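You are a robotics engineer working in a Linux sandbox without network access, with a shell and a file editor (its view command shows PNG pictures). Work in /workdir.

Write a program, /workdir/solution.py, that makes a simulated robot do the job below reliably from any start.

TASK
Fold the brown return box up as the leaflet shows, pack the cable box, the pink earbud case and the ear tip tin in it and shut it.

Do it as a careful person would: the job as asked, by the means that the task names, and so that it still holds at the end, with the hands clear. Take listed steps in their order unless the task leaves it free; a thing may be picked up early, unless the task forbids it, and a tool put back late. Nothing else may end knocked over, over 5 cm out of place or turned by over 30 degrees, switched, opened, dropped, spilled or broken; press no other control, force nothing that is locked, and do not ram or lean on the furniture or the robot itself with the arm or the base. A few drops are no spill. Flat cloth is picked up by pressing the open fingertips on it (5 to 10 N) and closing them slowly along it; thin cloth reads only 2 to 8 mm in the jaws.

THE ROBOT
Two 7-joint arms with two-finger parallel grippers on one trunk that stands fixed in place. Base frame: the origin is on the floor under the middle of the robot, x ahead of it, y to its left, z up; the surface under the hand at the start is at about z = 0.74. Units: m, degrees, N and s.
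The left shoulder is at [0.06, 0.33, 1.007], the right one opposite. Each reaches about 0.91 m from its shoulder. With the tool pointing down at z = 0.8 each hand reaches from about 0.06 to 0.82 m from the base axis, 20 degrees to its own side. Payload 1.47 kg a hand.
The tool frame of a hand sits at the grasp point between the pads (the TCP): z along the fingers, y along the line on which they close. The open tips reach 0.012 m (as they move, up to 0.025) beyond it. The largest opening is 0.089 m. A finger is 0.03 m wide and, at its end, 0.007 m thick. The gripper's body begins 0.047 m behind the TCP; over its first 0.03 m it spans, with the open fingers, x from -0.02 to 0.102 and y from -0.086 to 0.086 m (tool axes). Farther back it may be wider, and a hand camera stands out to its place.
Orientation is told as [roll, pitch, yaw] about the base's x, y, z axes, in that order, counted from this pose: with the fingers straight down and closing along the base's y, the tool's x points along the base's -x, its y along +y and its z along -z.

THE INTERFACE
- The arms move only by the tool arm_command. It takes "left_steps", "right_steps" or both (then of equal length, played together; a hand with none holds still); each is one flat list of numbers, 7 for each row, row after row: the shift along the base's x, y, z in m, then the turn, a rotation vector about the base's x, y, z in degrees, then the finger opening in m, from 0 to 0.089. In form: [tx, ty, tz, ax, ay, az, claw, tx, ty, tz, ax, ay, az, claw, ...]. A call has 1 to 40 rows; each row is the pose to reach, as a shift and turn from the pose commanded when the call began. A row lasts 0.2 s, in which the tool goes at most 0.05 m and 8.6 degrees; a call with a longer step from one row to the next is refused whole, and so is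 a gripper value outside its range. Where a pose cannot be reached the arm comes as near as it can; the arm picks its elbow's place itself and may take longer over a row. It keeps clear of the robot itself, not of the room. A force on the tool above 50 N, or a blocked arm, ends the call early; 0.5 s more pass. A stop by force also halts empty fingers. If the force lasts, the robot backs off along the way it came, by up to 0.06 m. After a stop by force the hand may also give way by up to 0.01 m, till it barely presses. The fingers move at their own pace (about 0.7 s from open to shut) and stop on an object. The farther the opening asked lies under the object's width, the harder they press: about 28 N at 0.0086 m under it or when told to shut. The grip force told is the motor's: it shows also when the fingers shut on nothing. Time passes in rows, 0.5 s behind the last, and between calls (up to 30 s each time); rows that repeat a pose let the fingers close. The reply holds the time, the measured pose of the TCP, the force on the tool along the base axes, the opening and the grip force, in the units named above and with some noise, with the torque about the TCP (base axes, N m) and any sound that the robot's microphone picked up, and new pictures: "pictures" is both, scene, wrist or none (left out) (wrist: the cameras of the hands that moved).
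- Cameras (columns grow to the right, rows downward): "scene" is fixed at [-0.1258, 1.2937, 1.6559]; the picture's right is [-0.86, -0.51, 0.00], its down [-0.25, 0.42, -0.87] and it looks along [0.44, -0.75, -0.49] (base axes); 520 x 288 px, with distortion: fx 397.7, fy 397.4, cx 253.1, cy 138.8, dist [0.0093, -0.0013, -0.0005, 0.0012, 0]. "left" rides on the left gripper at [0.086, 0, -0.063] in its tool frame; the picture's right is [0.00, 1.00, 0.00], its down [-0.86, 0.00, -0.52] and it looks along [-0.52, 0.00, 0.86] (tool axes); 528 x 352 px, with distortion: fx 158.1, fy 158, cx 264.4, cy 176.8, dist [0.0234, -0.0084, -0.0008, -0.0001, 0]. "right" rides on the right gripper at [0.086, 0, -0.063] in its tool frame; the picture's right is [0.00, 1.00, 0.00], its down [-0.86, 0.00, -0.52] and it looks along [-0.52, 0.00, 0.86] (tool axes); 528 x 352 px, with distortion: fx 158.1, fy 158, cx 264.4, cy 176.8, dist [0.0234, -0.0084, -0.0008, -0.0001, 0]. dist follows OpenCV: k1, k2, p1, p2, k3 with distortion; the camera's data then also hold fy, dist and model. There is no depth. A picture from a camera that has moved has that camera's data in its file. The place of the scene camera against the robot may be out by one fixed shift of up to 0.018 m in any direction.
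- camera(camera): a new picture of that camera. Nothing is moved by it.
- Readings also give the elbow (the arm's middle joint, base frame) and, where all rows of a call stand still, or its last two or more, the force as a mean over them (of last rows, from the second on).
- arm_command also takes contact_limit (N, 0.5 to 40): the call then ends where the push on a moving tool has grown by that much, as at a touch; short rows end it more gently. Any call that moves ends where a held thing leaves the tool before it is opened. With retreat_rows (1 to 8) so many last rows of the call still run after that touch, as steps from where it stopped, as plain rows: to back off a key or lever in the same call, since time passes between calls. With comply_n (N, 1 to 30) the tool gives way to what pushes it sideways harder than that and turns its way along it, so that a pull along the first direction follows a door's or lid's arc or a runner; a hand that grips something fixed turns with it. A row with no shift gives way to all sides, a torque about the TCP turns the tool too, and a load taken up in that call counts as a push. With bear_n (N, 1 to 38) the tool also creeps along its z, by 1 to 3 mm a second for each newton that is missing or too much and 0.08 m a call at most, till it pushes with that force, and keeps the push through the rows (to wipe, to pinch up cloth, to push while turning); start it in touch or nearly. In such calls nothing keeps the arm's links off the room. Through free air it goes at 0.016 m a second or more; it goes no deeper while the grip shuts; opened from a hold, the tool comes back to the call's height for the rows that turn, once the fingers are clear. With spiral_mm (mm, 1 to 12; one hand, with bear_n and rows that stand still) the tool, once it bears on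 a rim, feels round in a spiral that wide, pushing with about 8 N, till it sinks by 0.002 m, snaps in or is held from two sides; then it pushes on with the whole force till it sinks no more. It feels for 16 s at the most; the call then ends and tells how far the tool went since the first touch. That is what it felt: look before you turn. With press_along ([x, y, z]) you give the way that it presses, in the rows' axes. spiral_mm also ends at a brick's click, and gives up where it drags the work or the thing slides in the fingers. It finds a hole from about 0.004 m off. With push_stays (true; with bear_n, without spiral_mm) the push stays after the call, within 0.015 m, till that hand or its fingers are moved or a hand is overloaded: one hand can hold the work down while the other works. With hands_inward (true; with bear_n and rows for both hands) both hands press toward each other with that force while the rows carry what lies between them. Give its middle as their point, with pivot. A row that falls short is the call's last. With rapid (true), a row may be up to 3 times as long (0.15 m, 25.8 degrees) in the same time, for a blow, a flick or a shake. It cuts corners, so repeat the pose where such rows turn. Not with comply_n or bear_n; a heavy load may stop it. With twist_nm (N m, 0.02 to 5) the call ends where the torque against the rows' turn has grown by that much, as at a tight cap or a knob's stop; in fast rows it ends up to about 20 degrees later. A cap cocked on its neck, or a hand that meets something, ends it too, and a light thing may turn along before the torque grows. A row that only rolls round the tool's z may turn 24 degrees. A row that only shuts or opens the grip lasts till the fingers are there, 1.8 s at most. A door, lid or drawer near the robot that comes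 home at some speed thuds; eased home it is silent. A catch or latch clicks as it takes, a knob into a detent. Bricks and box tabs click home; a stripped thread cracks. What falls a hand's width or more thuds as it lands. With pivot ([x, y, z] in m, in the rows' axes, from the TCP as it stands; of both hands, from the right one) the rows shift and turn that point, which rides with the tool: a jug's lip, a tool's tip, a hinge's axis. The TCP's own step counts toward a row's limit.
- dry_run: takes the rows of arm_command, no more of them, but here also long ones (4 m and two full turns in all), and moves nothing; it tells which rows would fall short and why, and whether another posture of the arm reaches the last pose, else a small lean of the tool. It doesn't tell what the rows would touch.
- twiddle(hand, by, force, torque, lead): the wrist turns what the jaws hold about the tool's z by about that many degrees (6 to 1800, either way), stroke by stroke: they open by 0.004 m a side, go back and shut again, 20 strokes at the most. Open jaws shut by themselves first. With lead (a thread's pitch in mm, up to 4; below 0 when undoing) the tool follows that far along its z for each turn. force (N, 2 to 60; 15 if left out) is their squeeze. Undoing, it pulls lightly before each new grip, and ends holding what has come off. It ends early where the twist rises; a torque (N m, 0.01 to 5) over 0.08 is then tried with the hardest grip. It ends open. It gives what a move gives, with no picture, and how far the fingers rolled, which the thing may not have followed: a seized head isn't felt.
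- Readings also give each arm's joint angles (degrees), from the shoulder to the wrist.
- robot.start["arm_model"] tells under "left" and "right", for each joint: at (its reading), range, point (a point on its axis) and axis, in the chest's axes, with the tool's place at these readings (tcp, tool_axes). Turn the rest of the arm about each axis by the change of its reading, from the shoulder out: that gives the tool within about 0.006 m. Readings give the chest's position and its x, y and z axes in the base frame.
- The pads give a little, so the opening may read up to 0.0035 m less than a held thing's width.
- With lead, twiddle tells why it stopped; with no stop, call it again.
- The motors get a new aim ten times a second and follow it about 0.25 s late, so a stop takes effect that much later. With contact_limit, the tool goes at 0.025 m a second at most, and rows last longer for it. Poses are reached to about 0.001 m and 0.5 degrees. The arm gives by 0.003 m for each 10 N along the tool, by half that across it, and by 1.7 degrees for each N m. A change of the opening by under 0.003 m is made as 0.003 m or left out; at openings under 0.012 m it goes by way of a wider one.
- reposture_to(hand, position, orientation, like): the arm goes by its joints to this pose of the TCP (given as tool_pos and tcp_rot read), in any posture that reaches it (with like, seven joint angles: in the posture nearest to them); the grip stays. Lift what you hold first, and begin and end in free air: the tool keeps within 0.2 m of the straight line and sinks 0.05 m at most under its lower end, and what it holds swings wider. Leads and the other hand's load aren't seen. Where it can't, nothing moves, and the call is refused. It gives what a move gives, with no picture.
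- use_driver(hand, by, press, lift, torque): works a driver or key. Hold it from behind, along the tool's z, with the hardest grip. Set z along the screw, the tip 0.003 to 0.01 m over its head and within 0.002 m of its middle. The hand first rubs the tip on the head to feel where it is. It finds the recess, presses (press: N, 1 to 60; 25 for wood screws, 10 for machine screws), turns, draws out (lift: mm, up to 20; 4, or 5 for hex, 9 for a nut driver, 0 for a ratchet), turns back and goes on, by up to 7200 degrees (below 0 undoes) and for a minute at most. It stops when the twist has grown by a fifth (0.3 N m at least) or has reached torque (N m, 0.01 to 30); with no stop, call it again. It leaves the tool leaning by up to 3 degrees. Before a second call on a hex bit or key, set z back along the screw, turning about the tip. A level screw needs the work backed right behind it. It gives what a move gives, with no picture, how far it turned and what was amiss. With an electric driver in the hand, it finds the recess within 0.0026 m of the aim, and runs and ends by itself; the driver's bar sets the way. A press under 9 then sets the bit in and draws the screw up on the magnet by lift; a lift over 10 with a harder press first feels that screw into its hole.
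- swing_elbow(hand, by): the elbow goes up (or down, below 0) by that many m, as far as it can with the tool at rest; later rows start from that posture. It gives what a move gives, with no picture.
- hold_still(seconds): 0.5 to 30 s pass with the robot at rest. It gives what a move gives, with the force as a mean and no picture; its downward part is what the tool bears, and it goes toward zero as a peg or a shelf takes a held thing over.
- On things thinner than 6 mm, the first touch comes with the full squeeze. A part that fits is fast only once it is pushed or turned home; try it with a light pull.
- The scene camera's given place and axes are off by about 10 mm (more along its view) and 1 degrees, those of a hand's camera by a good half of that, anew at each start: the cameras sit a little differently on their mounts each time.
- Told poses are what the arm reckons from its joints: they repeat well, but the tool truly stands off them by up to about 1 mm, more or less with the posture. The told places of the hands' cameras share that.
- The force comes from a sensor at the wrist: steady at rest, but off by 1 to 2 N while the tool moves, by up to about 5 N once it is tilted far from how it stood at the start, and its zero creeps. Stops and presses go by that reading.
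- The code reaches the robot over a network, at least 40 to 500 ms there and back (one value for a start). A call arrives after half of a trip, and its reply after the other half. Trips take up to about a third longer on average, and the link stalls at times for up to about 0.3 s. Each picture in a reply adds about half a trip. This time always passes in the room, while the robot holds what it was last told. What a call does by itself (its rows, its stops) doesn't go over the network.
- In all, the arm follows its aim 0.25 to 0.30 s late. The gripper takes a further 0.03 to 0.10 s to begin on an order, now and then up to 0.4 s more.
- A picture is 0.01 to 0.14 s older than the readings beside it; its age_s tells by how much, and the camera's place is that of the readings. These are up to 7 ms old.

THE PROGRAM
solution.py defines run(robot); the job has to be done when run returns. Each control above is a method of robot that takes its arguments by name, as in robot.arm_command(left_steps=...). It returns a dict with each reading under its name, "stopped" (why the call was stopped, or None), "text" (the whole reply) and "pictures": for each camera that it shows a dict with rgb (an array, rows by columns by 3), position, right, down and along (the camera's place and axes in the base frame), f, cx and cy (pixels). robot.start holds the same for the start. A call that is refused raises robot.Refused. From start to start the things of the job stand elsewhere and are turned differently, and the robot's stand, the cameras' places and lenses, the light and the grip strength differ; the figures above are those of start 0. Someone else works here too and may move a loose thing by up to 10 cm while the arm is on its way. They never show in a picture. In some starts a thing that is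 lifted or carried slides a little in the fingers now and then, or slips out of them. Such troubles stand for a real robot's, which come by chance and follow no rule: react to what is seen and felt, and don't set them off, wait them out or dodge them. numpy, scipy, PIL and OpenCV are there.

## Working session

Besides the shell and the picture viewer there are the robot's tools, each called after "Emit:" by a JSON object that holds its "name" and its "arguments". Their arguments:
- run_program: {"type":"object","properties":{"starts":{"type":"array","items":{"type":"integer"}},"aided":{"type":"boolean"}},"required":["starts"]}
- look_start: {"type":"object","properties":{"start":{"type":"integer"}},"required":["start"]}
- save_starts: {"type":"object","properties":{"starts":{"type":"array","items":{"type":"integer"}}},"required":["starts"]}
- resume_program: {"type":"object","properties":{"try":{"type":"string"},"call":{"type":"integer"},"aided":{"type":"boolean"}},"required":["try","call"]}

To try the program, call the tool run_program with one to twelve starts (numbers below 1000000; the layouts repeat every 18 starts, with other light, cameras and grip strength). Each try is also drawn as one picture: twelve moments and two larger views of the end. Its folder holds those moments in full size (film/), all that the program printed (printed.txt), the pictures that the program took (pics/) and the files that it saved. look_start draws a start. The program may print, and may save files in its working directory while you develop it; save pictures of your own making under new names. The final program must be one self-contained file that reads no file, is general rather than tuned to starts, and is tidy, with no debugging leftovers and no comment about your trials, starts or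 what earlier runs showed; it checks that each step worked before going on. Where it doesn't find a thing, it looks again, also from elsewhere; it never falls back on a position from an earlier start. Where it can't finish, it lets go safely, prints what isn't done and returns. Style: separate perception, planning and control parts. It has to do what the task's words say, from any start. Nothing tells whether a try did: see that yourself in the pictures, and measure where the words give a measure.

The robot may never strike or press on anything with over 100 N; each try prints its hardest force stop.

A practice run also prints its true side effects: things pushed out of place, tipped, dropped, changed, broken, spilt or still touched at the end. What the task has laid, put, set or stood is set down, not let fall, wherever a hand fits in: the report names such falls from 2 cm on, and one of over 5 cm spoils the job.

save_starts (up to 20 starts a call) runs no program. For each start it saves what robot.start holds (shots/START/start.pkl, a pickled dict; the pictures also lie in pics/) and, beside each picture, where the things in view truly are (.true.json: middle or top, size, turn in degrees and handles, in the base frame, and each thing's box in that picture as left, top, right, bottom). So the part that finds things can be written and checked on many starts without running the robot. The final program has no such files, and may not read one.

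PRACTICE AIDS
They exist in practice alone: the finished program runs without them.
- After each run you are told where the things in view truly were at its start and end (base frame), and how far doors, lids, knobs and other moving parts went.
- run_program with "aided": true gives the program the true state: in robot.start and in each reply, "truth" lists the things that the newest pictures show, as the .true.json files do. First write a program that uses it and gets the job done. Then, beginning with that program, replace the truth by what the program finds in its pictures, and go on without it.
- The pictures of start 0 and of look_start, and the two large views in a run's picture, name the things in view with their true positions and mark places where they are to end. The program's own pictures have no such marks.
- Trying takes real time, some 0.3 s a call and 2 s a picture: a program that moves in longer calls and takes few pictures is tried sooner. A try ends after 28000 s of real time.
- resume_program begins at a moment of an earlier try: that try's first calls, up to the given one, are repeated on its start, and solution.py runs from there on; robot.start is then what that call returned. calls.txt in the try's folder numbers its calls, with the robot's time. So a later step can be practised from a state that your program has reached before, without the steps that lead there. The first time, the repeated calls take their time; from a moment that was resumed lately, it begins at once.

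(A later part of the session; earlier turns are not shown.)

```bash
cd /workdir; cat src/b_perception.py
```

```text
# ======================================================================================
# Perception: pictures of the hand cameras in, places of the box and the things out
# ======================================================================================

class Grid:
    """Square cells over a level rectangle; rows run along x and columns along y."""

    def __init__(self, low, high, cell):
        self.low, self.cell = np.array(low, float), cell
        xs, ys = (np.arange(a, b, cell) for a, b in zip(low, high))
        self.points = np.stack([*np.meshgrid(xs, ys, indexing="ij"), np.zeros((len(xs), len(ys)))], -1)
        self.shape = self.points.shape[:2]

    def index(self, points):
        return (np.asarray(points)[..., :2] - self.low) / self.cell

    def read(self, values, points):
        cells = np.clip(np.round(self.index(points)).astype(int), 0, np.array(self.shape) - 1)
        return values[cells[..., 0], cells[..., 1]]

    def cover(self, outlines):
        return fill(self.shape, [self.index(points)[:, ::-1] for points in outlines])

    def distance(self, mask):
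        return cv2.distanceTransform((~mask).astype(np.uint8), cv2.DIST_L2, 5) * self.cell


DESK_GRID = Grid((60, -800), (1000, 640), 4.0)


def fill(shape, outlines):
    """Mask of the convex hulls of some sets of (column, row) points."""
    mask = np.zeros(shape, np.uint8)
    for points in outlines:
        hull = cv2.convexHull(np.round(np.clip(points, -4000, 4000) * 16).astype(np.int32))
        cv2.fillConvexPoly(mask, hull, 1, shift=4)
    return mask > 0


def grow(mask, radius):
    """The mask widened by so many cells, or narrowed for a radius below zero."""
    if radius < 0:
        return ~grow(~mask, -radius)
    return cv2.distanceTransform((~mask).astype(np.uint8), cv2.DIST_L2, 5) <= radius


def sample(image, pixels, mode=cv2.INTER_LINEAR):
    pixels = np.asarray(pixels, np.float32)
    return cv2.remap(image, pixels[..., 0], pixels[..., 1], mode)


class View:
    """One picture, freed of distortion and scaled in colour so that the dark mat reads 1."""

    def __init__(self, picture, hand, robot_balls, mounts):
        self.hand, self.balls, self.mounts = hand, robot_balls, mounts
        self.focal = np.array([picture["f"], picture.get("fy", picture["f"])])
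        self.middle = np.array([picture["cx"], picture["cy"]])
        self.told_origin = np.array(picture["position"]) * 1000 - DESK
        told_axes = np.array([picture[axis] for axis in ("right", "down", "along")]).T
        self.told_axes = Rotation.from_matrix(told_axes).as_matrix()
        lens = np.array([[self.focal[0], 0, self.middle[0]], [0, self.focal[1], self.middle[1]], [0, 0, 1]])
        dist = np.array(picture.get("dist", np.zeros(5)), float)
        rgb = np.asarray(picture["rgb"], np.float32)
        self.shape = rgb.shape[:2]
        self.inside = cv2.undistort(np.ones(self.shape, np.float32), lens, dist) > 0.99
        self.inside[:2] = self.inside[-2:] = self.inside[:, :2] = self.inside[:, -2:] = False
        self.pixels = np.stack(np.meshgrid(np.arange(self.shape[1]), np.arange(self.shape[0])), -1)
        self.mask_robot()
        rgb = cv2.undistort(rgb, lens, dist) + 1
        self.image = rgb / self._mat_colour(rgb)
        self._classify()

    def _mat_colour(self, rgb):
        spot = self.on_level(self.pixels, 0)
        soft = cv2.blur(rgb, (5, 5))
        grey = (np.ptp(np.log(soft), axis=-1) < 0.35) & (soft[..., 1] > 20) & (soft[..., 1] < 130)
        near = (abs(spot[..., 0] - 550) < 220) & (abs(spot[..., 1]) < 450)
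        chosen = grey & near & self.clear
        return np.median(soft[chosen if chosen.sum() > 500 else self.inside], axis=0)

    def _classify(self):
        soft = cv2.GaussianBlur(self.image, (0, 0), 0.9)
        red, green, blue = np.moveaxis(np.log(soft), -1, 0)
        warm, yellow = red - green, green - blue
        self.light = soft.mean(-1)
        self.grey = np.maximum(abs(warm), abs(yellow)) < 0.16
        self.mat = self.grey & (self.light > 0.6) & (self.light < 1.6)
        self.card = (yellow > 0.2) & (yellow < 1.0) & (warm > 0.1) & (warm > 0.34 * yellow) & (warm < 0.55)
        self.colours = {TIN.name: (yellow > 0.9) & (warm < 0.25 * yellow) & (self.light > 0.8),
                        EARBUD_CASE.name: (warm > 0.2) & (yellow < 0.12) & (yellow > -0.5 * warm - 0.12)
                        & (self.light > 1.2)}

    def mask_robot(self):
        """Mark the pixels in which no hand or arm can stand in the way."""
        origin, _ = self.placement()
        rays = self.rays(self.pixels[::2, ::2])
        rays /= np.linalg.norm(rays, axis=-1, keepdims=True)
        margin = 3.0 if self.mounts[self.hand].any() else 8.0
        offsets = self.balls[:, :3] - origin
        reach = np.sqrt(np.maximum((offsets ** 2).sum(1) - (self.balls[:, 3] + margin) ** 2, 0))
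        hidden = (rays @ offsets.T > reach).any(-1).astype(np.uint8)
        self.clear = self.inside & (cv2.resize(hidden, self.shape[::-1], interpolation=cv2.INTER_NEAREST) == 0)

    def placement(self, mount=None):
        """The camera's true place and axes, given how it sits on its mount."""
        mount = self.mounts[self.hand] if mount is None else mount
        turn = Rotation.from_rotvec(mount[3:], degrees=True).as_matrix()
        return self.told_origin + self.told_axes @ mount[:3], self.told_axes @ turn

    def project(self, points, mount=None):
        origin, axes = self.placement(mount)
        local = (points - origin) @ axes
        return local[..., :2] / np.maximum(local[..., 2:], 1.0) * self.focal + self.middle

    def rays(self, pixels):
        flat = (pixels - self.middle) / self.focal
        return np.concatenate([flat, np.ones_like(flat[..., :1])], -1) @ self.placement()[1].T

    def on_level(self, pixels, height):
        origin, rays = self.placement()[0], self.rays(pixels)
        return origin + rays * (height - origin[2]) / np.minimum(rays[..., 2:], -1e-3)

    def shadow(self, points):
        """Where the camera sees these points against the desk."""
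        origin = self.placement()[0]
        return origin + (points - origin) * origin[2] / np.maximum(origin[2] - points[..., 2:], 1.0)

    def from_above(self, layer, grid, height=0.0):
        return sample(np.asarray(layer, np.float32), self.project(grid.points + height * Z))

    def weight(self, grid, height=0.0):
        """How well each cell is seen: 1 straight under the camera, 0 where it is hidden."""
        offset = grid.points + height * Z - self.placement()[0]
        steepness = offset[..., 2] ** 2 / (offset ** 2).sum(-1)
        return steepness * (self.from_above(self.clear, grid, height) > 0.99)

    def silhouette(self, box):
        return fill(self.shape, [self.project(f.reshape(-1, 3)) for f in box.faces().values()])


class Outline:
    """Points on the rim of a modelled box, each matched to an edge in one picture."""

    def __init__(self, view, box, span):
        self.view = view
        faces = box.faces()
        corners = np.vstack([face.reshape(-1, 3) for face in faces.values()])
        self.first, self.second, self.share, self.normals = self._rim(faces)
        start = view.project(self.points(corners))
        steps = np.arange(-span - 3, span + 3.01, 0.5)
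        line = start[:, None] + steps[:, None] * self.normals[:, None]
        body = view.silhouette(box).astype(np.uint8)
        usable = (sample(view.clear.astype(np.uint8), line, cv2.INTER_NEAREST) > 0).all(1)
        usable &= ~(sample(body, line[:, steps >= 1.5], cv2.INTER_NEAREST) > 0)[:, :8].any(1)
        self.expected = int(usable.sum())

        colour = sample(view.image, line)
        card = sample(view.card.astype(np.float32), line)
        change = np.linalg.norm(colour[:, 4:-8] - colour[:, 8:-4], axis=-1)
        drop = change * (card[:, :-12] > 0.5) * (card[:, 12:] < 0.5)
        best = drop.argmax(1)
        rows = np.arange(len(best))
        near = np.clip(best[:, None] + np.arange(-2, 3), 0, drop.shape[1] - 1)
        mass = change[rows[:, None], near] + 1e-6
        found = (steps[6:-6][near] * mass).sum(1) / mass.sum(1)
        keep = usable & (drop[rows, best] > 0.2)
        self.targets = (start + found[:, None] * self.normals)[keep]
        self.first, self.second, self.share, self.normals = (
            part[keep] for part in (self.first, self.second, self.share, self.normals))

    def _rim(self, faces):
        """Along each edge of each panel, the face that sticks out farther in the picture."""
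        parts, base = [], 0
        for face in faces.values():
            count = face.shape[1]
            pixels = self.view.project(face)
            for a in range(count):
                b = (a + 1) % count
                along = (pixels[:, b] - pixels[:, a]).mean(0)
                number = int(min(np.linalg.norm(along) / 3, np.linalg.norm(face[0, b] - face[0, a]) / 4))
                if number < 2:
                    continue
                normal = unit([along[1], -along[0]])
                outward = (pixels[:, [a, b]].mean(1) - pixels.mean((0, 1))) @ normal
                sign = np.sign(outward.sum())
                start = base + count * int(np.argmax(outward * sign))
                parts += [(start + a, start + b, (k + 1) / (number + 1), *(normal * sign)) for k in range(number)]
            base += 2 * count
        parts = np.array(parts or [(0, 0, 0, 1, 0)])
        return parts[:, 0].astype(int), parts[:, 1].astype(int), parts[:, 2:3], parts[:, 3:]

    def points(self, corners):
        return corners[self.first] * (1 - self.share) + corners[self.second] * self.share

    def errors(self, corners, mount=None):
        return ((self.view.project(self.points(corners), mount) - self.targets) * self.normals).sum(1)


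def fit_box(views, box, loose=(), calibrate=False, spans=(8, 4, 2.5)):
    """Fit the box's place and the folds named in `loose` to the edges in some pictures.

    With `calibrate` the cameras' mounts are fitted along with it.
    Gives the box and the share of its rim that was found where it belongs."""
    mounts = views[0].mounts
    hands = sorted({view.hand for view in views}) if calibrate else []
    spread = np.array([100, 100, 30] + [25] * len(loose) + [6, 6, 6, 0.7, 0.7, 0.7] * len(hands))

    def unpack(values):
        trial = Box(*values[:3], {**box.folds, **dict(zip(loose, values[3:]))})
        return trial, dict(zip(hands, values[3 + len(loose):].reshape(-1, 6)))

    def errors(values, outlines):
        trial, trial_mounts = unpack(values)
        corners = np.vstack([face.reshape(-1, 3) for face in trial.faces().values()])
        return np.concatenate([o.errors(corners, trial_mounts.get(o.view.hand)) for o in outlines])

    known = [box.x, box.y, box.yaw] + [box.fold(name) for name in loose]
    prior = np.r_[known, np.zeros(6 * len(hands))]
    values = np.concatenate([known] + [mounts[hand] for hand in hands])
    for span in spans:
        outlines = [Outline(view, unpack(values)[0], span) for view in views]
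        values = least_squares(lambda v: np.r_[errors(v, outlines), 1.5 * (v - prior) / spread], values,
                               loss="cauchy", f_scale=span / 4, x_scale=spread, max_nfev=15).x
        mounts.update(unpack(values)[1])
    expected = max(sum(outline.expected for outline in outlines), 60)
    return unpack(values)[0], (abs(errors(values, outlines)) < 1.3).sum() / expected


def search_box(views, box, turns):
    """The place on the desk, at one of some turns, where the box's shape best covers card."""
    evidence = sum(view.weight(DESK_GRID) * (2 * view.from_above(view.card, DESK_GRID) - 1) for view in views)
    evidence = cv2.copyMakeBorder(evidence.astype(np.float32), 90, 90, 90, 90, cv2.BORDER_CONSTANT)
    patch = Grid((-360, -360), (361, 361), DESK_GRID.cell)
    best_score, best = -np.inf, box
    for turn in turns:
        trial = box.moved(0, 0, turn)
        shape = patch.cover([views[-1].shadow(f.reshape(-1, 3)) - trial.origin for f in trial.faces().values()])
        template = 1.4 * shape - 0.4 * grow(shape, 6)
        scores = cv2.matchTemplate(evidence, template.astype(np.float32), cv2.TM_CCORR)
        if scores.max() > best_score:
            x, y, _ = DESK_GRID.points[np.unravel_index(scores.argmax(), scores.shape)]
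            best_score, best = scores.max(), replace(trial, x=x, y=y)
    return best


def likeliest(view, box, choices):
    """The box with that one of some sets of folds whose shape fits the card in the picture best."""
    return min((box.folded(folds) for folds in choices),
               key=lambda trial: ((view.silhouette(trial) != view.card) & view.clear).sum())


def locate_box(view, box, doubts):
    """Follow the box from its last known state.  Each doubt lists folds that may be the case."""
    loose = sorted({name for choices in doubts for name in choices[0]})

    def settle(trial):
        for spans in ((9, 5), (4, 2.5)):
            for choices in doubts:
                trial = likeliest(view, trial, choices)
            trial, quality = fit_box([view], trial, loose, spans=spans)
        return trial, quality

    best = settle(box)
    if best[1] < 0.7:
        best = max(best, settle(search_box([view], box, np.arange(-60, 61, 5))), key=lambda fit: fit[1])
    return best


def _blobs(mask):
    count, labels = cv2.connectedComponents(mask.astype(np.uint8))
    sizes = np.bincount(labels.ravel())
    return [labels == k for k in range(1, count) if sizes[k] >= 25]


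def _sight_coloured(view, thing):
    """Fit the thing's outline to each patch of its colour; gives (misfit, thing) pairs."""
    around = np.arange(0, 360, 10)
    ways = np.array([cos(around), sin(around)])
    sightings = []
    for blob in _blobs(grow(grow(view.colours[thing.name], 2), -2) & view.clear):
        pixels = view.pixels[blob]
        spots = view.on_level(pixels, thing.height / 2)
        if not 0.7 < np.ptp(spots[:, :2] @ ways, axis=0).max() / thing.length < 1.7:
            continue
        whole = ~view.clear[tuple(np.clip(pixels[(pixels @ ways).argmax(0)] + np.round(2 * ways.T).astype(int),
                                          0, np.array(view.shape[::-1]) - 1).T[::-1])]
        if whole.sum() > 8:
            continue
        seen = (pixels @ ways).max(0)

        def errors(values):
            outline = (view.project(thing.at(*values[:3]).hull()) @ ways).max(0)
            return np.r_[(outline + values[3] - seen)[~whole], 0.5 * values[3]]

        fit = min((least_squares(errors, [*spots[:, :2].mean(0), yaw, 0.0], loss="soft_l1", diff_step=1e-3)
                   for yaw in (20.0, 80.0, 140.0)), key=lambda result: result.cost)
        scale = np.linalg.norm(spots.mean(0) - view.placement()[0]) / view.focal[0]
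        solid = blob.sum() / max(fill(view.shape, [pixels]).sum(), 1)
        misfit = (np.sqrt(np.mean(fit.fun ** 2)) + 0.3 * abs(fit.x[3])) * scale
        if misfit < 3.5 and solid > 0.55:
            sightings.append((misfit, thing.at(*fit.x[:3])))
    return sightings


def _sight_lettered(view, thing):
    """The cable box is as dark as the mat; it is told by the block of white print on its top."""
    x, y, height = view.placement()[0]
    reach = min(1.5 * height, 480)
    grid = Grid((x - reach, y - reach), (x + reach, y + reach), 1.5)
    light = view.from_above(view.light, grid, thing.height)
    grey = view.from_above(view.grey, grid, thing.height) > 0.5
    clear = view.weight(grid, thing.height) > 0
    ground = cv2.medianBlur(np.clip(light * 60, 0, 255).astype(np.uint8), 27) / 60
    excess = np.where(grey & clear & (ground < 1.7), light - ground, 0)
    count, labels, stats, _ = cv2.connectedComponentsWithStats(grow(grow(excess > 0.33, 3), -3).astype(np.uint8))
    sightings = []
    for k in np.flatnonzero((stats[:, 4] > 150) & (stats[:, 4] < 700)):
        cells = labels == k
        spots = grid.points[cells][:, :2]
        ink = np.maximum(excess[cells], 0)
        middle = np.average(spots, axis=0, weights=ink)
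        variances, axes = np.linalg.eigh(np.cov(spots.T, aweights=ink))
        across, along = np.sqrt(12 * variances)
        found = thing.at(*middle, np.degrees(np.arctan2(axes[1, 1], axes[0, 1])))
        ring = grow(cells, 6) & ~grow(cells, 3)
        dark = (grey & clear & (light < 1.7))[ring].mean()
        misfit = abs(along - 44) / 4 + abs(across - 19) / 3 + 10 * (1 - dark)
        if misfit < 3.5:
            sightings.append((misfit, found))
    return sightings


def find_thing(views, thing, near=None, within=150.0):
    """The best supported sighting of a thing in some pictures, or None."""
    sight = _sight_lettered if thing.name == CABLE_BOX.name else _sight_coloured
    sightings = []
    for view in views:
        for misfit, found in sight(view, thing):
            distance = np.linalg.norm(found.foot - view.placement()[0])
            if distance < 650 and (near is None or np.linalg.norm(found.foot - near) < within):
                sightings.append((found, 300 / distance / (1 + misfit)))

    def support(sighting):
        found, worth = sighting
        return worth + sum(w for other, w in sightings if np.linalg.norm(other.foot - found.foot) < 15)

    return max(sightings, key=support)[0] if sightings else None


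class DeskMap:
    """Which cells of the desk are bare, and which hold something that must be left alone."""

    def __init__(self, views, box, things):
        grid = DESK_GRID
        xs = grid.points[..., 0]
        outlines = [f.reshape(-1, 3) for f in box.faces().values()] + [t.hull() for t in things]
        seen, mat, white = np.full((3, *grid.shape), 1e-6)
        for view in views:
            ours = grow(grid.cover([view.shadow(points) for points in outlines]), 5)
            weight = view.weight(grid) ** 2 * ~ours
            seen += weight
            mat += weight * view.from_above(view.mat, grid)
            white += weight * view.from_above(view.grey & (view.light >= 1.6), grid)
        visible = seen > 0.01
        covered = ~visible & grow(grid.cover(outlines), 10)
        mat, white = visible & (mat > 0.6 * seen), visible & (white > 0.6 * seen)
        self.front = self._front_edge(mat | white | covered, visible, box)
        band = (xs > self.front + 20) & (xs < self.front + 320)
        light_table = white & ((white & band).sum(0) > (mat & band).sum(0)) & (xs < self.front + 440)
        clutter = cv2.blur((~(mat | covered | light_table)).astype(np.float32), (3, 3)) > 0.3
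        self.to_clutter = grid.distance(clutter & (xs > self.front + 16))
        self.to_unsafe = grid.distance(clutter | (xs <= self.front))

    @staticmethod
    def _front_edge(level, seen, box):
        """The x at which the share of desk-like cells rises most, coming from the robot."""
        xs, ys = DESK_GRID.points[:, 0, 0], DESK_GRID.points[0, :, 1]
        rise = np.zeros(len(xs))
        columns = abs(ys - box.y) < 480
        for row in range(4, len(xs) - 4):
            both = seen[row - 3] & seen[row + 3] & columns
            rise[row] = level[row + 3, both].sum() - level[row - 3, both].sum()
        rise = np.convolve(rise * (xs < box.x - 30), np.ones(5), "same")
        return xs[rise.argmax()]

    def room(self, points):
        """How far some points lie from the nearest thing on the desk that is not ours."""
        return DESK_GRID.read(self.to_clutter, points)
```

```bash
cd /workdir; cat src/c_planning.py; cat src/d_control.py
```

```text
# ======================================================================================
# Planning: ways for the hands, and places for the box and the things
# ======================================================================================

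def hover(u, v, yaw, height=150.0, opening=WIDE):
    return tips_at([u, v, height], facing(yaw), opening)


def home(hand, box):
    """A place to wait, beside the box and out of the other hand's way."""
    return hover(430, SIGN[hand] * np.clip(SIGN[hand] * box.y + 290, 200, 460), 180, 180)


def stretch(hand, pose):
    return np.linalg.norm(wrist(pose) - shoulder(hand))


def within_reach(hand, poses):
    return all(stretch(hand, pose) < 690 and wrist(pose)[0] > 250 for pose in poses)


def hand_yaw(hand, pose):
    """The yaw, counted within the range that the last joint of this arm covers."""
    return wrap(pose.yaw(), 150 * SIGN[hand])


def transit(hand, start, goal, height):
    """Up to a height, across, and down, turning the way that the wrist allows."""
    yaws = np.array([hand_yaw(hand, pose) for pose in (start, goal)])
    leans = np.array([Rotation.from_matrix(pose.axes @ facing(yaw).T).as_rotvec()
                      for pose, yaw in zip((start, goal), yaws)])
    first, last = (pose + max(height - pose.p[2], 0) * Z for pose in (start, goal))
    path = [first]
    for share in np.linspace(0, 1, int(np.ptp(yaws) // 23) + 2)[1:]:
        blend = np.array([1 - share, share])
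        axes = Rotation.from_rotvec(blend @ leans).as_matrix() @ facing(blend @ yaws)
        path.append(replace(first.toward(last, share), axes=axes))
    return path + [goal]


def cut_into_rows(paths, pace, turn):
    """Paths of one or two hands, played together, in steps no longer than pace and turn."""
    count = max(len(path) for path in paths.values())
    paths = {hand: path + path[-1:] * (count - len(path)) for hand, path in paths.items()}
    rows = []
    for k in range(count - 1):
        legs = {hand: path[k:k + 2] for hand, path in paths.items()}
        parts = max(max(np.linalg.norm(b.p - a.p) / pace, angle_between(a.axes, b.axes) / turn,
                        abs(b.opening - a.opening) / 30) for a, b in legs.values())
        for share in np.linspace(0, 1, max(int(np.ceil(parts - 1e-6)), 1) + 1)[1:]:
            rows.append({hand: a.toward(b, share) for hand, (a, b) in legs.items()})
    return rows


def outward(hand, point):
    """The level way from the shoulder to a point, and how far that is."""
    offset = (point - shoulder(hand)) * [1, 1, 0]
    return unit(offset), np.linalg.norm(offset)


def give(hand, box, point):
    """How far the fingertips give at a point of the box, in mm per N and the box's axes."""
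    way, distance = outward(hand, box.point(point))
    way = way @ box.axes
    return (np.diag([0.7, 0.7, np.interp(distance, [300, 600], [0.37, 0.72])])
            + 0.28 * (np.outer(way, Z) + np.outer(Z, way)))


def holder(u, v, yaw, lean, toward):
    """Shut fingers that stand on the card and lean away from the other hand."""
    return tips_at([u, v, CARD + 3], facing(yaw, lean, toward))


def side_holder(hand, box):
    """Where this hand holds the blank down while the other one raises a side."""
    pose = holder(0, 25 * SIGN[hand], 180, 22, SIGN[hand] * Y)
    if within_reach(hand, [box.pose(pose)]):
        return pose
    own_end = np.sign(SIGN[hand] * sin(box.yaw))
    return holder(50 * own_end, 0, -90, 32, own_end * X)


def end_holder(hand):
    """Where this hand holds the floor down while the other one works at the other end."""
    return holder(-35 * SIGN[hand], 0, -90, 30, -SIGN[hand] * X)


LID_HOLDER = holder(135, 0, 0, 10, -X)


@dataclass(frozen=True)
class Crease:
    """A panel that lies flat on the desk, and the ways of the finger that folds it up.

    The pad of one finger presses on the panel's cut edge and curls it up.  That leaves the
    edge in the air, so the finger gets under it and folds the panel over."""
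    hinge: np.ndarray
    way: np.ndarray
    length: float
    yaw: float

    OPENING = 44.0
    LEAN = 5.6

    def pad(self, radius, angle, lean, opening=OPENING, rise=0.0):
        point = self.hinge + radius * (cos(angle) * self.way + sin(angle) * Z) + rise * Z
        return pad_at(point, self.way, facing(self.yaw, lean, self.way), opening)

    def shifted(self, shift):
        return replace(self, hinge=self.hinge + shift)

    def at_edge(self, gap):
        return self.pad(self.length + gap, 0, self.LEAN)

    def curl(self, compliance, top):
        """Follow the edge on its arc, aiming so far past it that the pad keeps its hold."""
        path = []
        for angle in np.arange(0, top + 1, 5):
            along = cos(angle) * self.way + sin(angle) * Z
            across = sin(angle) * self.way - cos(angle) * Z
            force = 9 * along + 2.9 * min(1, angle / 14) * across
            lead = compliance @ force * [1, 1, min(1, 0.3 + angle / 5)]
            path.append(self.pad(self.length - 0.3, angle, self.LEAN + angle / 5) - lead)
        return path

    def let_go(self):
        return [self.pad(self.length - 3, 30, 14), self.pad(self.length + 4, 22, 18),
                self.pad(self.length + 8, 0, 22, rise=3)]

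    def hook(self):
        return [self.pad(self.length - 5, 0, 22, rise=3)] + [self.pad(self.length - 6, a, 22) for a in (15, 30, 45)]

    def fold_over(self, top, lean):
        """On to an angle well past the one wanted, since the card springs back."""
        return [self.pad(self.length - 9, angle, np.interp(angle, [60, top], [22, lean]),
                         np.interp(angle, [60, 0.9 * top], [self.OPENING, 22]),
                         np.interp(angle, [60, 130, 170], [0, 1.5, 4]))
                for angle in np.linspace(60, top, 8)]

    def leave(self, top, lean):
        back = self.fold_over(top, lean)[-2:2:-1]
        return back + [self.pad(self.length - 6, 80, 20, 40), self.pad(self.length, 60, 20, 50),
                       self.pad(self.length + 8, 45, 20, 60), self.pad(self.length + 8, 45, 20, 60, 60)]


SIDES = {name: Crease(91.5 * s * Y, s * Y, 50.3, 180) for name, s in SIGN.items()}
WINGS = {name: Crease(187 * X + 86.9 * s * Y, s * Y, 42.4, 180) for name, s in SIGN.items()}
FLAP = Crease(224.6 * X, X, 43.2, -90)
INNER_WALL = Crease(-111.5 * X, -X, 53.3, -90)


def side_grip(lean, opening):
    """The jaws astride the raised right side, leaning outward with it."""
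    axes = facing(180, lean, -Y)
    return tips_at(SIDES["right"].hinge + CARD / 2 * Z - 24 * axes[:, 2], axes, 4).opened(opening)


def ear_sweep(side, end):
    """Shut fingers swing an ear (end: -1 front, 1 back) from outside the box far into it."""
    def peg(angle, radius=38.0, height=7.0):
        clear = CARD / 2 + 12.5 * abs(sin(angle)) + 15 * abs(cos(angle))
        out, inward = radius * cos(angle) + clear * sin(angle), radius * sin(angle) - clear * cos(angle)
        return tips_at([end * (58.3 + out), SIGN[side] * (93 - inward), height], facing(-90))

    start = tips_at([end * 88, SIGN[side] * 172, 7], facing(-90))
    sweep = [start + 65 * Z, start] + [peg(angle) for angle in range(-40, 161, 20)]
    return sweep, [peg(140), peg(120), peg(100), peg(80), peg(80, height=75)]


def side_nudge(side):
    """Shut fingers push a side from outside until it stands upright."""
    return [tips_at([-20, SIGN[side] * (v + 15), z], facing(-90))
            for v, z in ((125, 75), (125, 36), (100, 36), (89.5, 36))]


def front_wall_lift(crease):
    """From under the curled edge of the inner wall until the front wall stands, and away."""
    wall = replace(crease, hinge=crease.hinge + 50 * X)
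    hook = [wall.pad(111, 2, 22, WIDE)] + [wall.pad(r, a, 22, WIDE) for r, a in ((98.5, 2), (98, 10), (97, 20))]
    lift = ((96, 32, 22, 89), (94, 45, 22, 89), (85, 52, 22, 70), (70, 55, 22, 55), (52, 60, 22, 50),
            (43, 75, 18, 50), (42, 90, 10, 50))
    away = ((43, 70, 15, 60), (55, 45, 22, 80), (70, 35, 22, 89), (70, 35, 22, 89, 75))
    return hook, [wall.pad(*row) for row in lift], [wall.pad(*row) for row in away]


def inner_wall_roll():
    """Shut fingers push the walls up and over; then one finger draws the inner wall down."""
    def pushing(u, z, lean):
        return tips_at([u, 0, z], facing(-90, lean, -X))

    def drawing(angle, radius, lean, opening=None):
        u, z = -55.5 + radius * sin(angle), 52 + radius * cos(angle)
        return pad_at([u, 0, z], X, facing(-90, lean, -X), opening or (u + 63.5) / cos(lean))

    approach = [pushing(-158, 120, 35), pushing(-158, 58, 35)]
    over = [pushing(*row) for row in ((-120, 60, 35), (-95, 72, 32), (-75, 82, 28), (-55, 85, 24), (-42, 83, 22))]
    down = [drawing(*row) for row in ((40, 37, 22, 20), (50, 38, 22, 55), (75, 40, 22, 55), (100, 41, 20),
                                      (125, 41, 14), (140, 41, 8), (152, 41, 4))]
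    return approach, over + down


def wall_pinch(opening, height):
    """One pad stays against the front wall while the other closes on the inner wall."""
    return pad_at([-63.5, 0, height], -X, facing(-90), max(opening, 9)).opened(opening)


def wall_grip(height, tipped, opening):
    """The jaws astride the finished front wall, with the tray tipped about its back crease."""
    return tips_at([-58.4, 0, height], facing(-90), 9).opened(opening).turned(spin(Y, tipped), BACK_HINGE)


def lid_pusher(u, z, lean=33.0, opening=60.0):
    """The right hand, with the outer corner of its leading fingertip at (u, z)."""
    return pad_at([u + 6.3 * cos(lean), 0, z - 6.3 * sin(lean)], -X, facing(-90, lean, X), opening)


def under_lid(angle):
    """The back of that finger under the far edge of the open lid."""
    return lid_pusher(63.6 + 163 * cos(angle), 163 * sin(angle) - np.interp(angle, [36, 45, 85], [20, 22, 34]))


def on_lid(gape, lean=33.0):
    """That fingertip on the lid, while the other finger keeps the back wall from giving way."""
    off = max(0, 6.3 * sin(lean - gape))
    u, z = 61.6 - 76 * cos(gape) + off * sin(gape), 51.5 + 76 * sin(gape) + off * cos(gape)
    return lid_pusher(u, z, lean, 86 if gape > 20 else min(86, (64 - u) / cos(lean) - 6.3))


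def front_pusher(u, z, lean=33.0, x=-15.0):
    """The shut left hand, with the upper edge of its fingertips at (u, z)."""
    return tips_at([u, 0, z], facing(0, lean, -X), x=x)


def on_flap(gape, fold, radius=33.0):
    return front_pusher(61.6 - 113 * cos(gape) - radius * cos(fold - gape),
                        51.5 + 113 * sin(gape) - radius * sin(fold - gape))


def areas(box, rectangles):
    """Outlines on the desk of rectangles (from u, to u, half width) about the box's middle line."""
    return [box.point([(u, v, 0) for u in (low, high) for v in (-half, half)]) for low, high, half in rectangles]


BLANK = ((-170, -116, 92), (-120, 222, 145), (222, 272, 86))
SIDE_WORK = ((-25, 25, 185),)
SITE_WORK = ((-170, 120, 145), (-212, -160, 25), (-110, 110, 192), (60, 280, 135), (162, 212, 172),
             (260, 310, 25))


def choose_site(desk):
    """Where to fold the box: crosswise, front wall to the left, in reach of both hands."""
    x = max(desk.front + 165, 465)

    def cost(y):
        site = Box(x, y, -90)
        left_end = desk.room(site.point([(-170, -95, 0), (-170, 95, 0), (-212, 0, 0)])).min()
        flap_edge = desk.room(site.point([(274, 0, 0)]))[0]
        return abs(y - 20) + 10 * max(25 - left_end, 0) + 5 * max(14 - flap_edge, 0)

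    return Box(x, min(np.arange(-50, 75, 5.0), key=cost), -90)


def choose_side_place(box, site):
    """Where to raise the left side: where the blank lies, if the hands can do it there."""
    crease = SIDES["left"]
    work = [box.pose(pose) for pose in crease.let_go() + crease.fold_over(165, 12)]
    return box if within_reach("left", work) else site.moved(-15, 0, 30)


def box_way(start, goal):
    """Places of the box on its way; it keeps off whatever stands behind its two ends."""
    def far_end(box):
        return np.vstack(areas(box, BLANK))[:, 0].max()

    limit = max(far_end(start), far_end(goal))
    shift = np.array([goal.x - start.x, goal.y - start.y, wrap(goal.yaw - start.yaw)])
    places = [start.moved(*shift * [1 - (1 - share) ** 2, 1 - (1 - share) ** 2, share])
              for share in np.linspace(0, 1, 21)]
    return [place.moved(min(limit - far_end(place), 0), 0) for place in places]


def keep_free(box, site, sides_done):
    """How far each cell of the desk lies from where the blank or a finger has yet to go."""
    outlines = areas(site, SITE_WORK)
    stops = [box, site]
    if not sides_done:
        stops.insert(1, choose_side_place(box, site))
        outlines += areas(stops[0], SIDE_WORK) + areas(stops[1], SIDE_WORK)
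    for start, goal in zip(stops, stops[1:]):
        outlines += [outline for place in box_way(start, goal) for outline in areas(place, BLANK)]
    return DESK_GRID.distance(DESK_GRID.cover(outlines))


def nearer_hand(point):
    return "left" if point[1] > 0 else "right"


def choose_parking(thing, others, desk, free):
    """The nearest spot on the bare desk at which a thing is out of the way."""
    points, hand = DESK_GRID.points, nearer_hand(thing.foot)
    radius = np.linalg.norm(thing.hull() - thing.foot, axis=1).max()
    distance = np.linalg.norm(points - shoulder(hand) * [1, 1, 0], axis=-1)
    shortfalls = [radius + 12 - free, radius + 32 - desk.to_unsafe, distance - 660, 300 - distance,
                  290 - points[..., 0]]
    shortfalls += [85 - np.linalg.norm(points - other.foot, axis=-1) for other in others]
    cost = np.linalg.norm(points - thing.foot, axis=-1) + 60 * sum(np.maximum(s, 0) for s in shortfalls)
    cost += 2 * np.maximum(90 - desk.to_clutter, 0)
    return points[np.unravel_index(cost.argmin(), cost.shape)]


class Obstacles:
    """The raised panels of the box, some of the things, and what else stands on the desk."""

    def __init__(self, desk, box, things):
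        points = [thing.hull() for thing in things]
        for face in box.faces().values():
            rim = np.linspace(face[0], np.roll(face[0], 1, axis=0), 14).reshape(-1, 3)
            points.append(np.linspace(rim, rim.mean(0), 6).reshape(-1, 3))
        points = np.vstack(points + [[(0, 0, 999)]])
        self.desk, self.tree = desk, cKDTree(points[points[:, 2] > 2 * CARD])

    def merit(self, poses):
        """The higher, the farther a hand in these poses stays from all of it."""
        balls = np.vstack([hand_balls(pose) for pose in poses])
        gap = (self.tree.query(balls[:, :3])[0] - balls[:, 3]).min()
        room = (self.desk.room(balls[:, :3]) + 0.45 * balls[:, 2] - 1.1 * balls[:, 3]).min()
        return min(gap, 12) + min(room, 40) / 2


def wrist_strain(hand, pose):
    return abs(hand_yaw(hand, pose) - 160 * SIGN[hand])


def grip_on(foot, yaw, span, opening):
    """The jaws across a thing that stands at foot."""
    return tips_at(foot + 8 * Z, facing(yaw), span).opened(opening)


def choose_grip_yaw(hand, thing, span, obstacles):
    turns = range(0, 360, 30) if thing.round else (0, 180) if span == thing.width else (90, 270)

    def merit(yaw):
        pose = grip_on(thing.foot, yaw, span, min(span + 22, WIDE))
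        return obstacles.merit([pose, pose + 40 * Z]) - wrist_strain(hand, pose) / 30

    return max((thing.yaw + turn for turn in turns), key=merit)


CARRY_HEIGHT = 32.0
# For each thing: its place in the tray (u, v), and whether the jaws shut along u or along v.
PACKING = {CABLE_BOX.name: (4, 54, "u"), EARBUD_CASE.name: (4, -3, "v"), TIN.name: (2, -54, "u")}


def packing_span(thing):
    return thing.length if PACKING[thing.name][2] == "u" else thing.width


def way_into_tray(hand, thing, grip, box, obstacles):
    """Low over the desk and round the raised lid, then over the rim to the thing's place.

    Gives the way and the pose in which the thing stands on the tray's floor."""
    span, (slot_u, slot_v, along) = packing_span(thing), PACKING[thing.name]
    slots = [box.pose(grip_on(np.array([slot_u, slot_v, CARD]), yaw, span, grip.opening))
             for yaw in ((90, -90) if along == "u" else (0, 180))]
    u, v, _ = box.local(thing.foot)
    routes = [[(u, v), (np.clip(u, -110, 0), np.clip(v, -140, 140))]]
    if u > 20:
        routes = [[(u, v), (u, side * lane), (50, side * lane), (10, side * 140)]
                  for side in (1, -1) for lane in (160, 180, 200, 220)]

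    def way(route, slot, turn_at):
        stops = [replace(grip if k <= turn_at else slot, p=box.point([*spot, grip.p[2] + CARRY_HEIGHT]))
                 for k, spot in enumerate(route)]
        turn = transit(hand, stops[turn_at], replace(stops[turn_at], axes=slot.axes), 0)
        over = slot + 58 * Z
        return stops[:turn_at] + turn + stops[turn_at + 1:] + [replace(over, p=np.r_[stops[-1].p[:2], over.p[2]]), over]

    def merit(option):
        path, slot = option
        poses = [row[hand] for row in cut_into_rows({hand: path}, 30, 30)]
        overhang = max(obstacles.desk.front + 35 - min(pose.p[0] for pose in poses), 0)
        overreach = max(max(stretch(hand, pose) for pose in poses) - 675, 0)
        return (obstacles.merit(poses) - overhang / 4 - overreach - len(poses) / 4
                - wrist_strain(hand, slot) / 30)

    return max(((way(route, slot, turn_at), slot) for route in routes for slot in slots
                for turn_at in {0, len(route) - 1}), key=merit)


# ======================================================================================
# Control: poses in, calls to the robot out
# ======================================================================================

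class Arms:
    """Moves the hands along lists of poses, and tells what they feel and see."""

    def __init__(self, robot):
        self.robot, self.reply = robot, robot.start
        self.aim = {hand: self.pose(hand) for hand in HANDS}
        self.adrift = set()
        self.mounts = {hand: np.zeros(6) for hand in HANDS}
        self.clicks = 0

    def pose(self, hand):
        turn = Rotation.from_euler("xyz", self.reply[f"{hand}_tcp_rot"], degrees=True).as_matrix()
        return Pose(np.array(self.reply[f"{hand}_tool_pos"]) * 1000 - DESK, turn @ FINGERS_DOWN,
                    self.reply[f"{hand}_opening"] * 1000)

    def force(self, hand):
        return np.array(self.reply[f"{hand}_force"])

    def grips(self, hand, width, tolerance):
        return abs(self.pose(hand).opening - width) < tolerance and self.reply[f"{hand}_grasp_force"] > 4

    def view(self, hand, picture):
        other, elbow = self.pose(OTHER[hand]), np.array(self.reply[f"{OTHER[hand]}_elbow"]) * 1000 - DESK
        forearm = np.c_[np.linspace(wrist(other), elbow, 7), np.full(7, 65)]
        balls = np.vstack([hand_balls(self.pose(hand), camera=False), hand_balls(other), forearm])
        return View(picture, hand, balls, self.mounts)

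    def look(self, hand):
        return self.view(hand, self.robot.camera(camera=hand)["pictures"][hand])

    def move(self, paths, pace=40.0, turn=8.0, rest=1, carrying=False, **options):
        """Play paths for one or both hands.  Gives False if a touch that was asked for ended them."""
        rows = cut_into_rows({hand: [self.aim[hand], *path] for hand, path in paths.items()}, pace, turn)
        rows += rows[-1:] * rest
        while rows:
            count = next((k for k, row in enumerate(rows) if k == 40 or any(
                angle_between(self.aim[hand].axes, pose.axes) > 170 for hand, pose in row.items())), len(rows))
            stopped = self._send(rows[:count], options)
            if not stopped:
                rows = rows[count:]
            elif "held thing left" in stopped and not carrying:
                row = re.search(r"stopped in row (\d+)", self.reply["text"])
                rows = rows[max(int(row.group(1)) - 1, 1) if row else count:]
            elif "as much as was asked" in stopped:
                return False
            else:
                raise Trouble(stopped)
        return True

    def _send(self, rows, options):
        steps = {}
        for hand in rows[0]:
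            aim = self.aim[hand]
            steps[f"{hand}_steps"] = [float(number) for row in rows for number in (
                *(row[hand].p - aim.p) / 1000,
                *Rotation.from_matrix(row[hand].axes @ aim.axes.T).as_rotvec(degrees=True),
                np.clip(row[hand].opening, 0, WIDE) / 1000)]
        self._call(self.robot.arm_command, **steps, **options)
        text, stopped = self.reply["text"], self.reply["stopped"]
        self.clicks += sum(line.count("click") for line in re.findall(r"heard:.*", text))
        for hand, goal in rows[-1].items():
            self.aim[hand] = goal
            short = f"{hand} hand out of reach" in text
            if stopped or short or "bear_n" in options:
                self._take_over(hand)
                self.adrift.add(hand)
            if short and not stopped and np.linalg.norm(self.pose(hand).p - goal.p) > 12:
                stopped = f"the {hand} hand cannot reach there"
        return stopped

    def _call(self, control, **arguments):
        try:
            self.reply = control(**arguments)
        except self.robot.Refused as refusal:
            raise Trouble(f"refused: {refusal}") from None

    def _take_over(self, hand):
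        self.aim[hand] = self.pose(hand).opened(self.aim[hand].opening)

    def travel(self, hand, goal, height=165.0):
        """Through free air to a pose in free air."""
        start = self.aim[hand]
        if np.linalg.norm(goal.p - start.p) < 25 and angle_between(start.axes, goal.axes) < 10:
            height = 0
        self.move({hand: transit(hand, start, goal, height)}, rest=2 if hand in self.adrift else 1)
        if hand in self.adrift:
            self.adrift.remove(hand)
            self._take_over(hand)
            self.move({hand: [goal]})

    def unwind(self, hand, pose):
        """Go to a pose with the elbow up and the last joint in the middle of its range."""
        way, _ = outward(hand, pose.p)
        swing = -SIGN[hand] * np.degrees(np.arctan2(way[1], way[0]))
        roll = SIGN[hand] * hand_yaw(hand, pose) - 180 + swing
        angles = Rotation.from_matrix(pose.axes @ FINGERS_DOWN).as_euler("xyz", degrees=True)
        self._call(self.robot.reposture_to, hand=hand, position=((pose.p + DESK) / 1000).tolist(),
                   orientation=angles.tolist(), like=[float(swing), 5.0, 0.0, 105.0, 0.0, 70.0, float(roll)])
        self._call(self.robot.hold_still, seconds=0.5)
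        self._take_over(hand)

    def press(self, hand, pose, force=32.0):
        """Bear down at a pose and keep bearing, slanted so that the arm's give does not drag."""
        way, distance = outward(hand, pose.p)
        down = -unit(way * np.interp(distance, [300, 600], [0.6, 0.42]) + Z)
        self.move({hand: [pose + 20 * Z, pose - 2 * down]}, pace=25)
        self.move({hand: [self.aim[hand]]}, rest=7, bear_n=float(-down[2] * force), push_stays=True,
                  press_along=down.tolist())
        if self.force(hand)[2] < force / 2:
            raise Trouble("the hand does not bear on the card")

    def feel_desk(self, hand, pose):
        """How far above a pose the fingertips meet something."""
        self.move({hand: [pose + 15 * Z, pose + 4 * Z]}, pace=25)
        self.move({hand: [pose - 4 * Z]}, pace=0.6, contact_limit=1.5, rest=0)
        return self.pose(hand).p[2] - pose.p[2]

    def squeeze(self, hand, opening):
        self.move({hand: [self.aim[hand].opened(opening)]}, rest=2)

    def set_down(self, hand, pose, depth=8.0):
        """Lower what the hand holds until it stands; gives how far above the pose that was."""
        self.move({hand: [pose + 12 * Z]}, pace=15, rest=0, carrying=True, contact_limit=5.0) and self.move(
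            {hand: [pose - depth * Z]}, pace=2, rest=0, carrying=True, contact_limit=3.0)
        return self.pose(hand).p[2] - pose.p[2]
```

```bash
cd /workdir; cat -n src/e_job.py | sed -n 1,270p
```

```text
     1	
     2	
     3	# ======================================================================================
     4	# The job
     5	# ======================================================================================
     6	
     7	def doubt(panel, angles):
     8	    return [{panel: float(angle)} for angle in angles]
     9	
    10	
    11	def panel_doubt(panel):
    12	    return doubt(panel, (0, 17, 35, 50, 65, 75, 85))
    13	
    14	
    15	def ear_doubt(side, end):
    16	    return doubt(f"{side} {end} ear", (90, 60, 30, 0, -20, -35, -50))
    17	
    18	
    19	def side_doubts(side):
    20	    return [panel_doubt(f"{side} side"), ear_doubt(side, "front"), ear_doubt(side, "back")]
    21	
    22	
    23	def walls(front, top, inner):
    24	    return {"front wall": front, "wall top": top, "inner wall": inner}
    25	
    26	
    27	def tray(tipped, back_wall):
    28	    return {"tipped": tipped, "back wall": back_wall}
    29	
    30	
    31	LATCHED = walls(90, 82, 98)
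    32	WALL_DOUBT = [LATCHED, walls(0, 0, 0), walls(0, 4, 11), walls(25, 5, 11), walls(44, 5, 11), walls(60, 40, 35),
    33	              walls(75, 45, 45)]
    34	TRAY_DOUBT = [tray(a, 0) for a in (28, 34, 40, 46)] + [tray(0, a) for a in (0, 25, 33, 41, 50)]
    35	SHUT = {"back wall": 90, "lid": 90, "flap": 90, "left wing": 90, "right wing": 90}
    36	
    37	
    38	class Job:
    39	    """The steps of the leaflet and the packing, each with its check."""
    40	
    41	    def __init__(self, robot):
    42	        self.arms = Arms(robot)
    43	        self.box = self.site = self.desk = self.free = self.holding = None
    44	        self.things = {}
    45	
    46	    def steps(self):
    47	        return [("find the box and the things", self.survey),
    48	                ("raise the right side", partial(self.raise_side, "right")),
    49	                ("raise the left side", partial(self.raise_side, "left")),
    50	                ("lay the box crosswise", self.lay_crosswise),
    51	                ("fold the back ears in", partial(self.fold_ears, "back")),
    52	                ("fold the front ears in", partial(self.fold_ears, "front")),
    53	                ("raise the front wall", self.raise_front_wall),
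    54	                ("lock the inner wall", self.lock_inner_wall),
    55	                ("crease the back wall", self.tip_tray),
    56	                ("fold the left wing", partial(self.fold_wing, "left")),
    57	                ("fold the right wing", partial(self.fold_wing, "right")),
    58	                ("fold the flap", self.fold_flap),
    59	                ("raise the back wall", self.lower_tray),
    60	                *((f"pack the {name}", partial(self.pack, name)) for name in PACKING),
    61	                ("shut the lid", self.shut_lid)]
    62	
    63	    def attempt(self, name, step, tries=4):
    64	        for count in range(tries):
    65	            try:
    66	                if count:
    67	                    self.withdraw()
    68	                    self.look_around()
    69	                step()
    70	                return True
    71	            except Trouble as trouble:
    72	                print(f"{name}: {trouble}")
    73	        return False
    74	
    75	    # ---- moving in the box's axes
    76	
    77	    def go(self, hand, path, **options):
    78	        return self.arms.move({hand: [self.box.pose(pose) for pose in path]}, **options)
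    79	
    80	    def go_both(self, left, right, **options):
    81	        """Both hands get rows, so that one that only presses keeps its push."""
    82	        paths = {hand: [self.box.pose(pose) for pose in path] or [self.arms.aim[hand]]
    83	                 for hand, path in zip(HANDS, (left, right))}
    84	        self.arms.move(paths, **options)
    85	
    86	    def travel_height(self):
    87	        return 200.0 if self.box and self.box.fold("back wall") > 10 else 165.0
    88	
    89	    def fly(self, hand, pose):
    90	        self.arms.travel(hand, self.box.pose(pose), self.travel_height())
    91	
    92	    def go_home(self, hand):
    93	        self.arms.travel(hand, home(hand, self.box), self.travel_height())
    94	
    95	    def release(self):
    96	        if self.holding:
    97	            hand, self.holding = self.holding[0], None
    98	            self.go_home(hand)
    99	
   100	    def withdraw(self):
   101	        """Let go of whatever the jaws hold and take both hands away."""
   102	        self.holding = None
   103	        for hand in sorted(HANDS, key=lambda hand: -self.arms.pose(hand).p[2]):
   104	            if self.arms.pose(hand).opening > 1.5 and self.arms.reply[f"{hand}_grasp_force"] > 4:
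   105	                self.arms.squeeze(hand, self.arms.pose(hand).opening + 14)
   106	            self.arms.move({hand: [self.arms.aim[hand] + max(120 - self.arms.aim[hand].p[2], 10) * Z]}, pace=20)
   107	        if self.box:
   108	            for hand in HANDS:
   109	                self.go_home(hand)
   110	
   111	    # ---- looking
   112	
   113	    def sweep_views(self):
   114	        """Pairs of pictures of the desk, each from other places."""
   115	        for x, y, yaw in ((560, 165, 180), (480, 185, 90), (440, 230, 180), (520, 260, 135), (420, 150, 200)):
   116	            self.arms.move({hand: transit(hand, self.arms.aim[hand], hover(x, s * y - 15, s * yaw, 270), 0)
   117	                            for hand, s in SIGN.items()})
   118	            yield [self.arms.look(hand) for hand in HANDS]
   119	
   120	    def survey(self):
   121	        """Find the blank and the things, learn how the cameras sit, and plan where to work."""
   122	        pictures = self.arms.reply["pictures"]
   123	        views = [self.arms.view(hand, pictures[hand]) for hand in HANDS if hand in pictures]
   124	        for hand in HANDS:
   125	            self.arms.unwind(hand, hover(430, 240 * SIGN[hand], 180, 280))
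   126	        for pair in self.sweep_views():
   127	            views = views[-4:] + pair
   128	            if len(views) < 6:
   129	                continue
   130	            guess = search_box(views, Box(500, 0, 0), np.arange(0, 360, 5))
   131	            box, quality = fit_box(views, guess, calibrate=True, spans=(10, 6, 3, 2.5))
   132	            for view in views:
   133	                view.mask_robot()
   134	            things = [find_thing(views, thing) for thing in THINGS]
   135	            if quality > 0.8 and all(things):
   136	                self.box, self.things = box, {thing.name: thing for thing in things}
   137	                self.desk = DeskMap(views, box, things)
   138	                self.site = choose_site(self.desk)
   139	                self.free = keep_free(box, self.site, sides_done=False)
   140	                return
   141	        raise Trouble("they are not all in sight")
   142	
   143	    def look_around(self):
   144	        """Find the box again, wherever it has got to."""
   145	        if self.box is None:
   146	            return
   147	        for pair in self.sweep_views():
   148	            box, quality = max((locate_box(view, self.box, []) for view in pair), key=lambda fit: fit[1])
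   149	            self.note_things(pair, 400)
   150	            if quality > 0.5:
   151	                self.box = box
   152	                break
   153	        for hand in HANDS:
   154	            self.go_home(hand)
   155	
   156	    def note_things(self, views, within=130):
   157	        for name, thing in self.things.items():
   158	            found = find_thing(views, thing, thing.foot, within)
   159	            if found and np.linalg.norm(found.foot - thing.foot) > 12:
   160	                self.things[name] = found
   161	
   162	    def observe(self, hand, *doubts):
   163	        """Look at the box from where the hand is; gives how far it was from where it was known."""
   164	        view = self.arms.look(hand)
   165	        box, quality = locate_box(view, self.box, doubts)
   166	        if quality < 0.45:
   167	            raise Trouble("the box does not look as it should")
   168	        moved, self.box = self.box.offset(box), box
   169	        self.note_things([view])
   170	        return moved
   171	
   172	    def inspect(self, hand, lookout, *doubts):
   173	        for _ in range(3):
   174	            self.fly(hand, lookout)
   175	            if self.observe(hand, *doubts) < 20:
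   176	                return
   177	        raise Trouble("the box does not stay where it is")
   178	
   179	    def expect(self, panel, least):
   180	        if self.box.fold(panel) < least:
   181	            raise Trouble(f"the {panel} stands at {self.box.fold(panel):.0f} degrees only")
   182	
   183	    # ---- making room and holding the box down
   184	
   185	    def in_the_way(self):
   186	        return [name for name, thing in self.things.items()
   187	                if self.free is not None and DESK_GRID.read(self.free, thing.hull()).min() < 4]
   188	
   189	    def clear_things(self):
   190	        for _ in range(6):
   191	            if not self.in_the_way():
   192	                return
   193	            self.release()
   194	            self.park(self.in_the_way()[0])
   195	        raise Trouble("things are in the way")
   196	
   197	    def prepare(self, hand, lookout, hold, *doubts):
   198	        """Have the other hand hold the box down, and see the box from this one."""
   199	        other = OTHER[hand]
   200	        for _ in range(4):
   201	            self.clear_things()
   202	            if self.holding != (other, *hold.p):
   203	                self.release()
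   204	                self.go_home(hand)
   205	                self.fly(other, hold + 70 * Z)
   206	                self.fly(hand, lookout)
   207	                if self.observe(hand, *doubts) > 12 or self.in_the_way():
   208	                    self.go_home(hand)
   209	                    self.go_home(other)
   210	                    continue
   211	                self.holding = (other, *hold.p)
   212	                self.arms.press(other, self.box.pose(hold))
   213	            self.fly(hand, lookout)
   214	            if self.observe(hand, *doubts) < 12 and not self.in_the_way():
   215	                return
   216	            self.go_home(hand)
   217	            self.release()
   218	        raise Trouble("the box does not stay where it is")
   219	
   220	    # ---- folding
   221	
   222	    def curl_edge(self, hand, crease, top=40):
   223	        """Feel for the desk and the panel's edge and curl it up.  Gives the crease as felt."""
   224	        self.fly(hand, crease.at_edge(7) + 70 * Z)
   225	        rise = self.arms.feel_desk(hand, self.box.pose(crease.at_edge(7)))
   226	        crease = crease.shifted((rise - 0.5) * Z)
   227	        self.go(hand, [crease.at_edge(2), crease.at_edge(-4.5)], pace=1.5, rest=2)
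   228	        pose, aim = self.arms.pose(hand), self.arms.aim[hand]
   229	        held_back = (pose.p - aim.p) @ self.box.axes @ crease.way + (pose.opening - aim.opening) / 2
   230	        crease = crease.shifted((held_back - 4.5) * crease.way)
   231	        self.go(hand, crease.curl(give(hand, self.box, crease.hinge), top), pace=3, rest=2)
   232	        caught = self.arms.force(hand) @ self.box.axes @ crease.way > 4
   233	        self.go(hand, crease.let_go(), pace=6)
   234	        if not caught:
   235	            raise Trouble("the finger slid off the edge")
   236	        return crease
   237	
   238	    def fold_panel(self, hand, panel, crease, top, lean):
   239	        if self.box.fold(panel) < 25:
   240	            crease = self.curl_edge(hand, crease)
   241	        else:
   242	            self.fly(hand, crease.let_go()[-1] + 70 * Z)
   243	            self.go(hand, crease.let_go()[-1:], pace=20)
   244	        if not self.go(hand, crease.hook(), pace=4, rest=0, contact_limit=8.0):
   245	            raise Trouble(f"the finger did not get under the {panel}")
   246	        self.go(hand, crease.fold_over(top, lean), pace=7, rest=2)
   247	        self.go(hand, crease.leave(top, lean), pace=12, rest=0)
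   248	        self.box = self.box.folded({panel: top / 2})
   249	
   250	    def raise_side(self, side):
   251	        lookout, panel = hover(60, 160 * SIGN[side], 180), f"{side} side"
   252	        self.free = keep_free(self.box, self.site, sides_done=False)
   253	        if side == "left" and choose_side_place(self.box, self.site) is not self.box:
   254	            self.carry_box(choose_side_place(self.box, self.site))
   255	        self.prepare(side, lookout, side_holder(OTHER[side], self.box), panel_doubt(panel))
   256	        self.fold_panel(side, panel, SIDES[side], 165, 12)
   257	        self.inspect(side, lookout, *side_doubts(side))
   258	        self.expect(panel, 60)
   259	
   260	    def carry_box(self, goal):
   261	        """Take the blank by its right side and lay it down elsewhere."""
   262	        lookout = hover(60, -130, 180)
   263	        self.clear_things()
   264	        self.release()
   265	        self.go_home("left")
   266	        self.inspect("right", lookout, *side_doubts("right"))
   267	        if self.box.offset(goal) < 20:
   268	            return
   269	        if self.in_the_way():
   270	            raise Trouble("a thing has been put in the way")
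```

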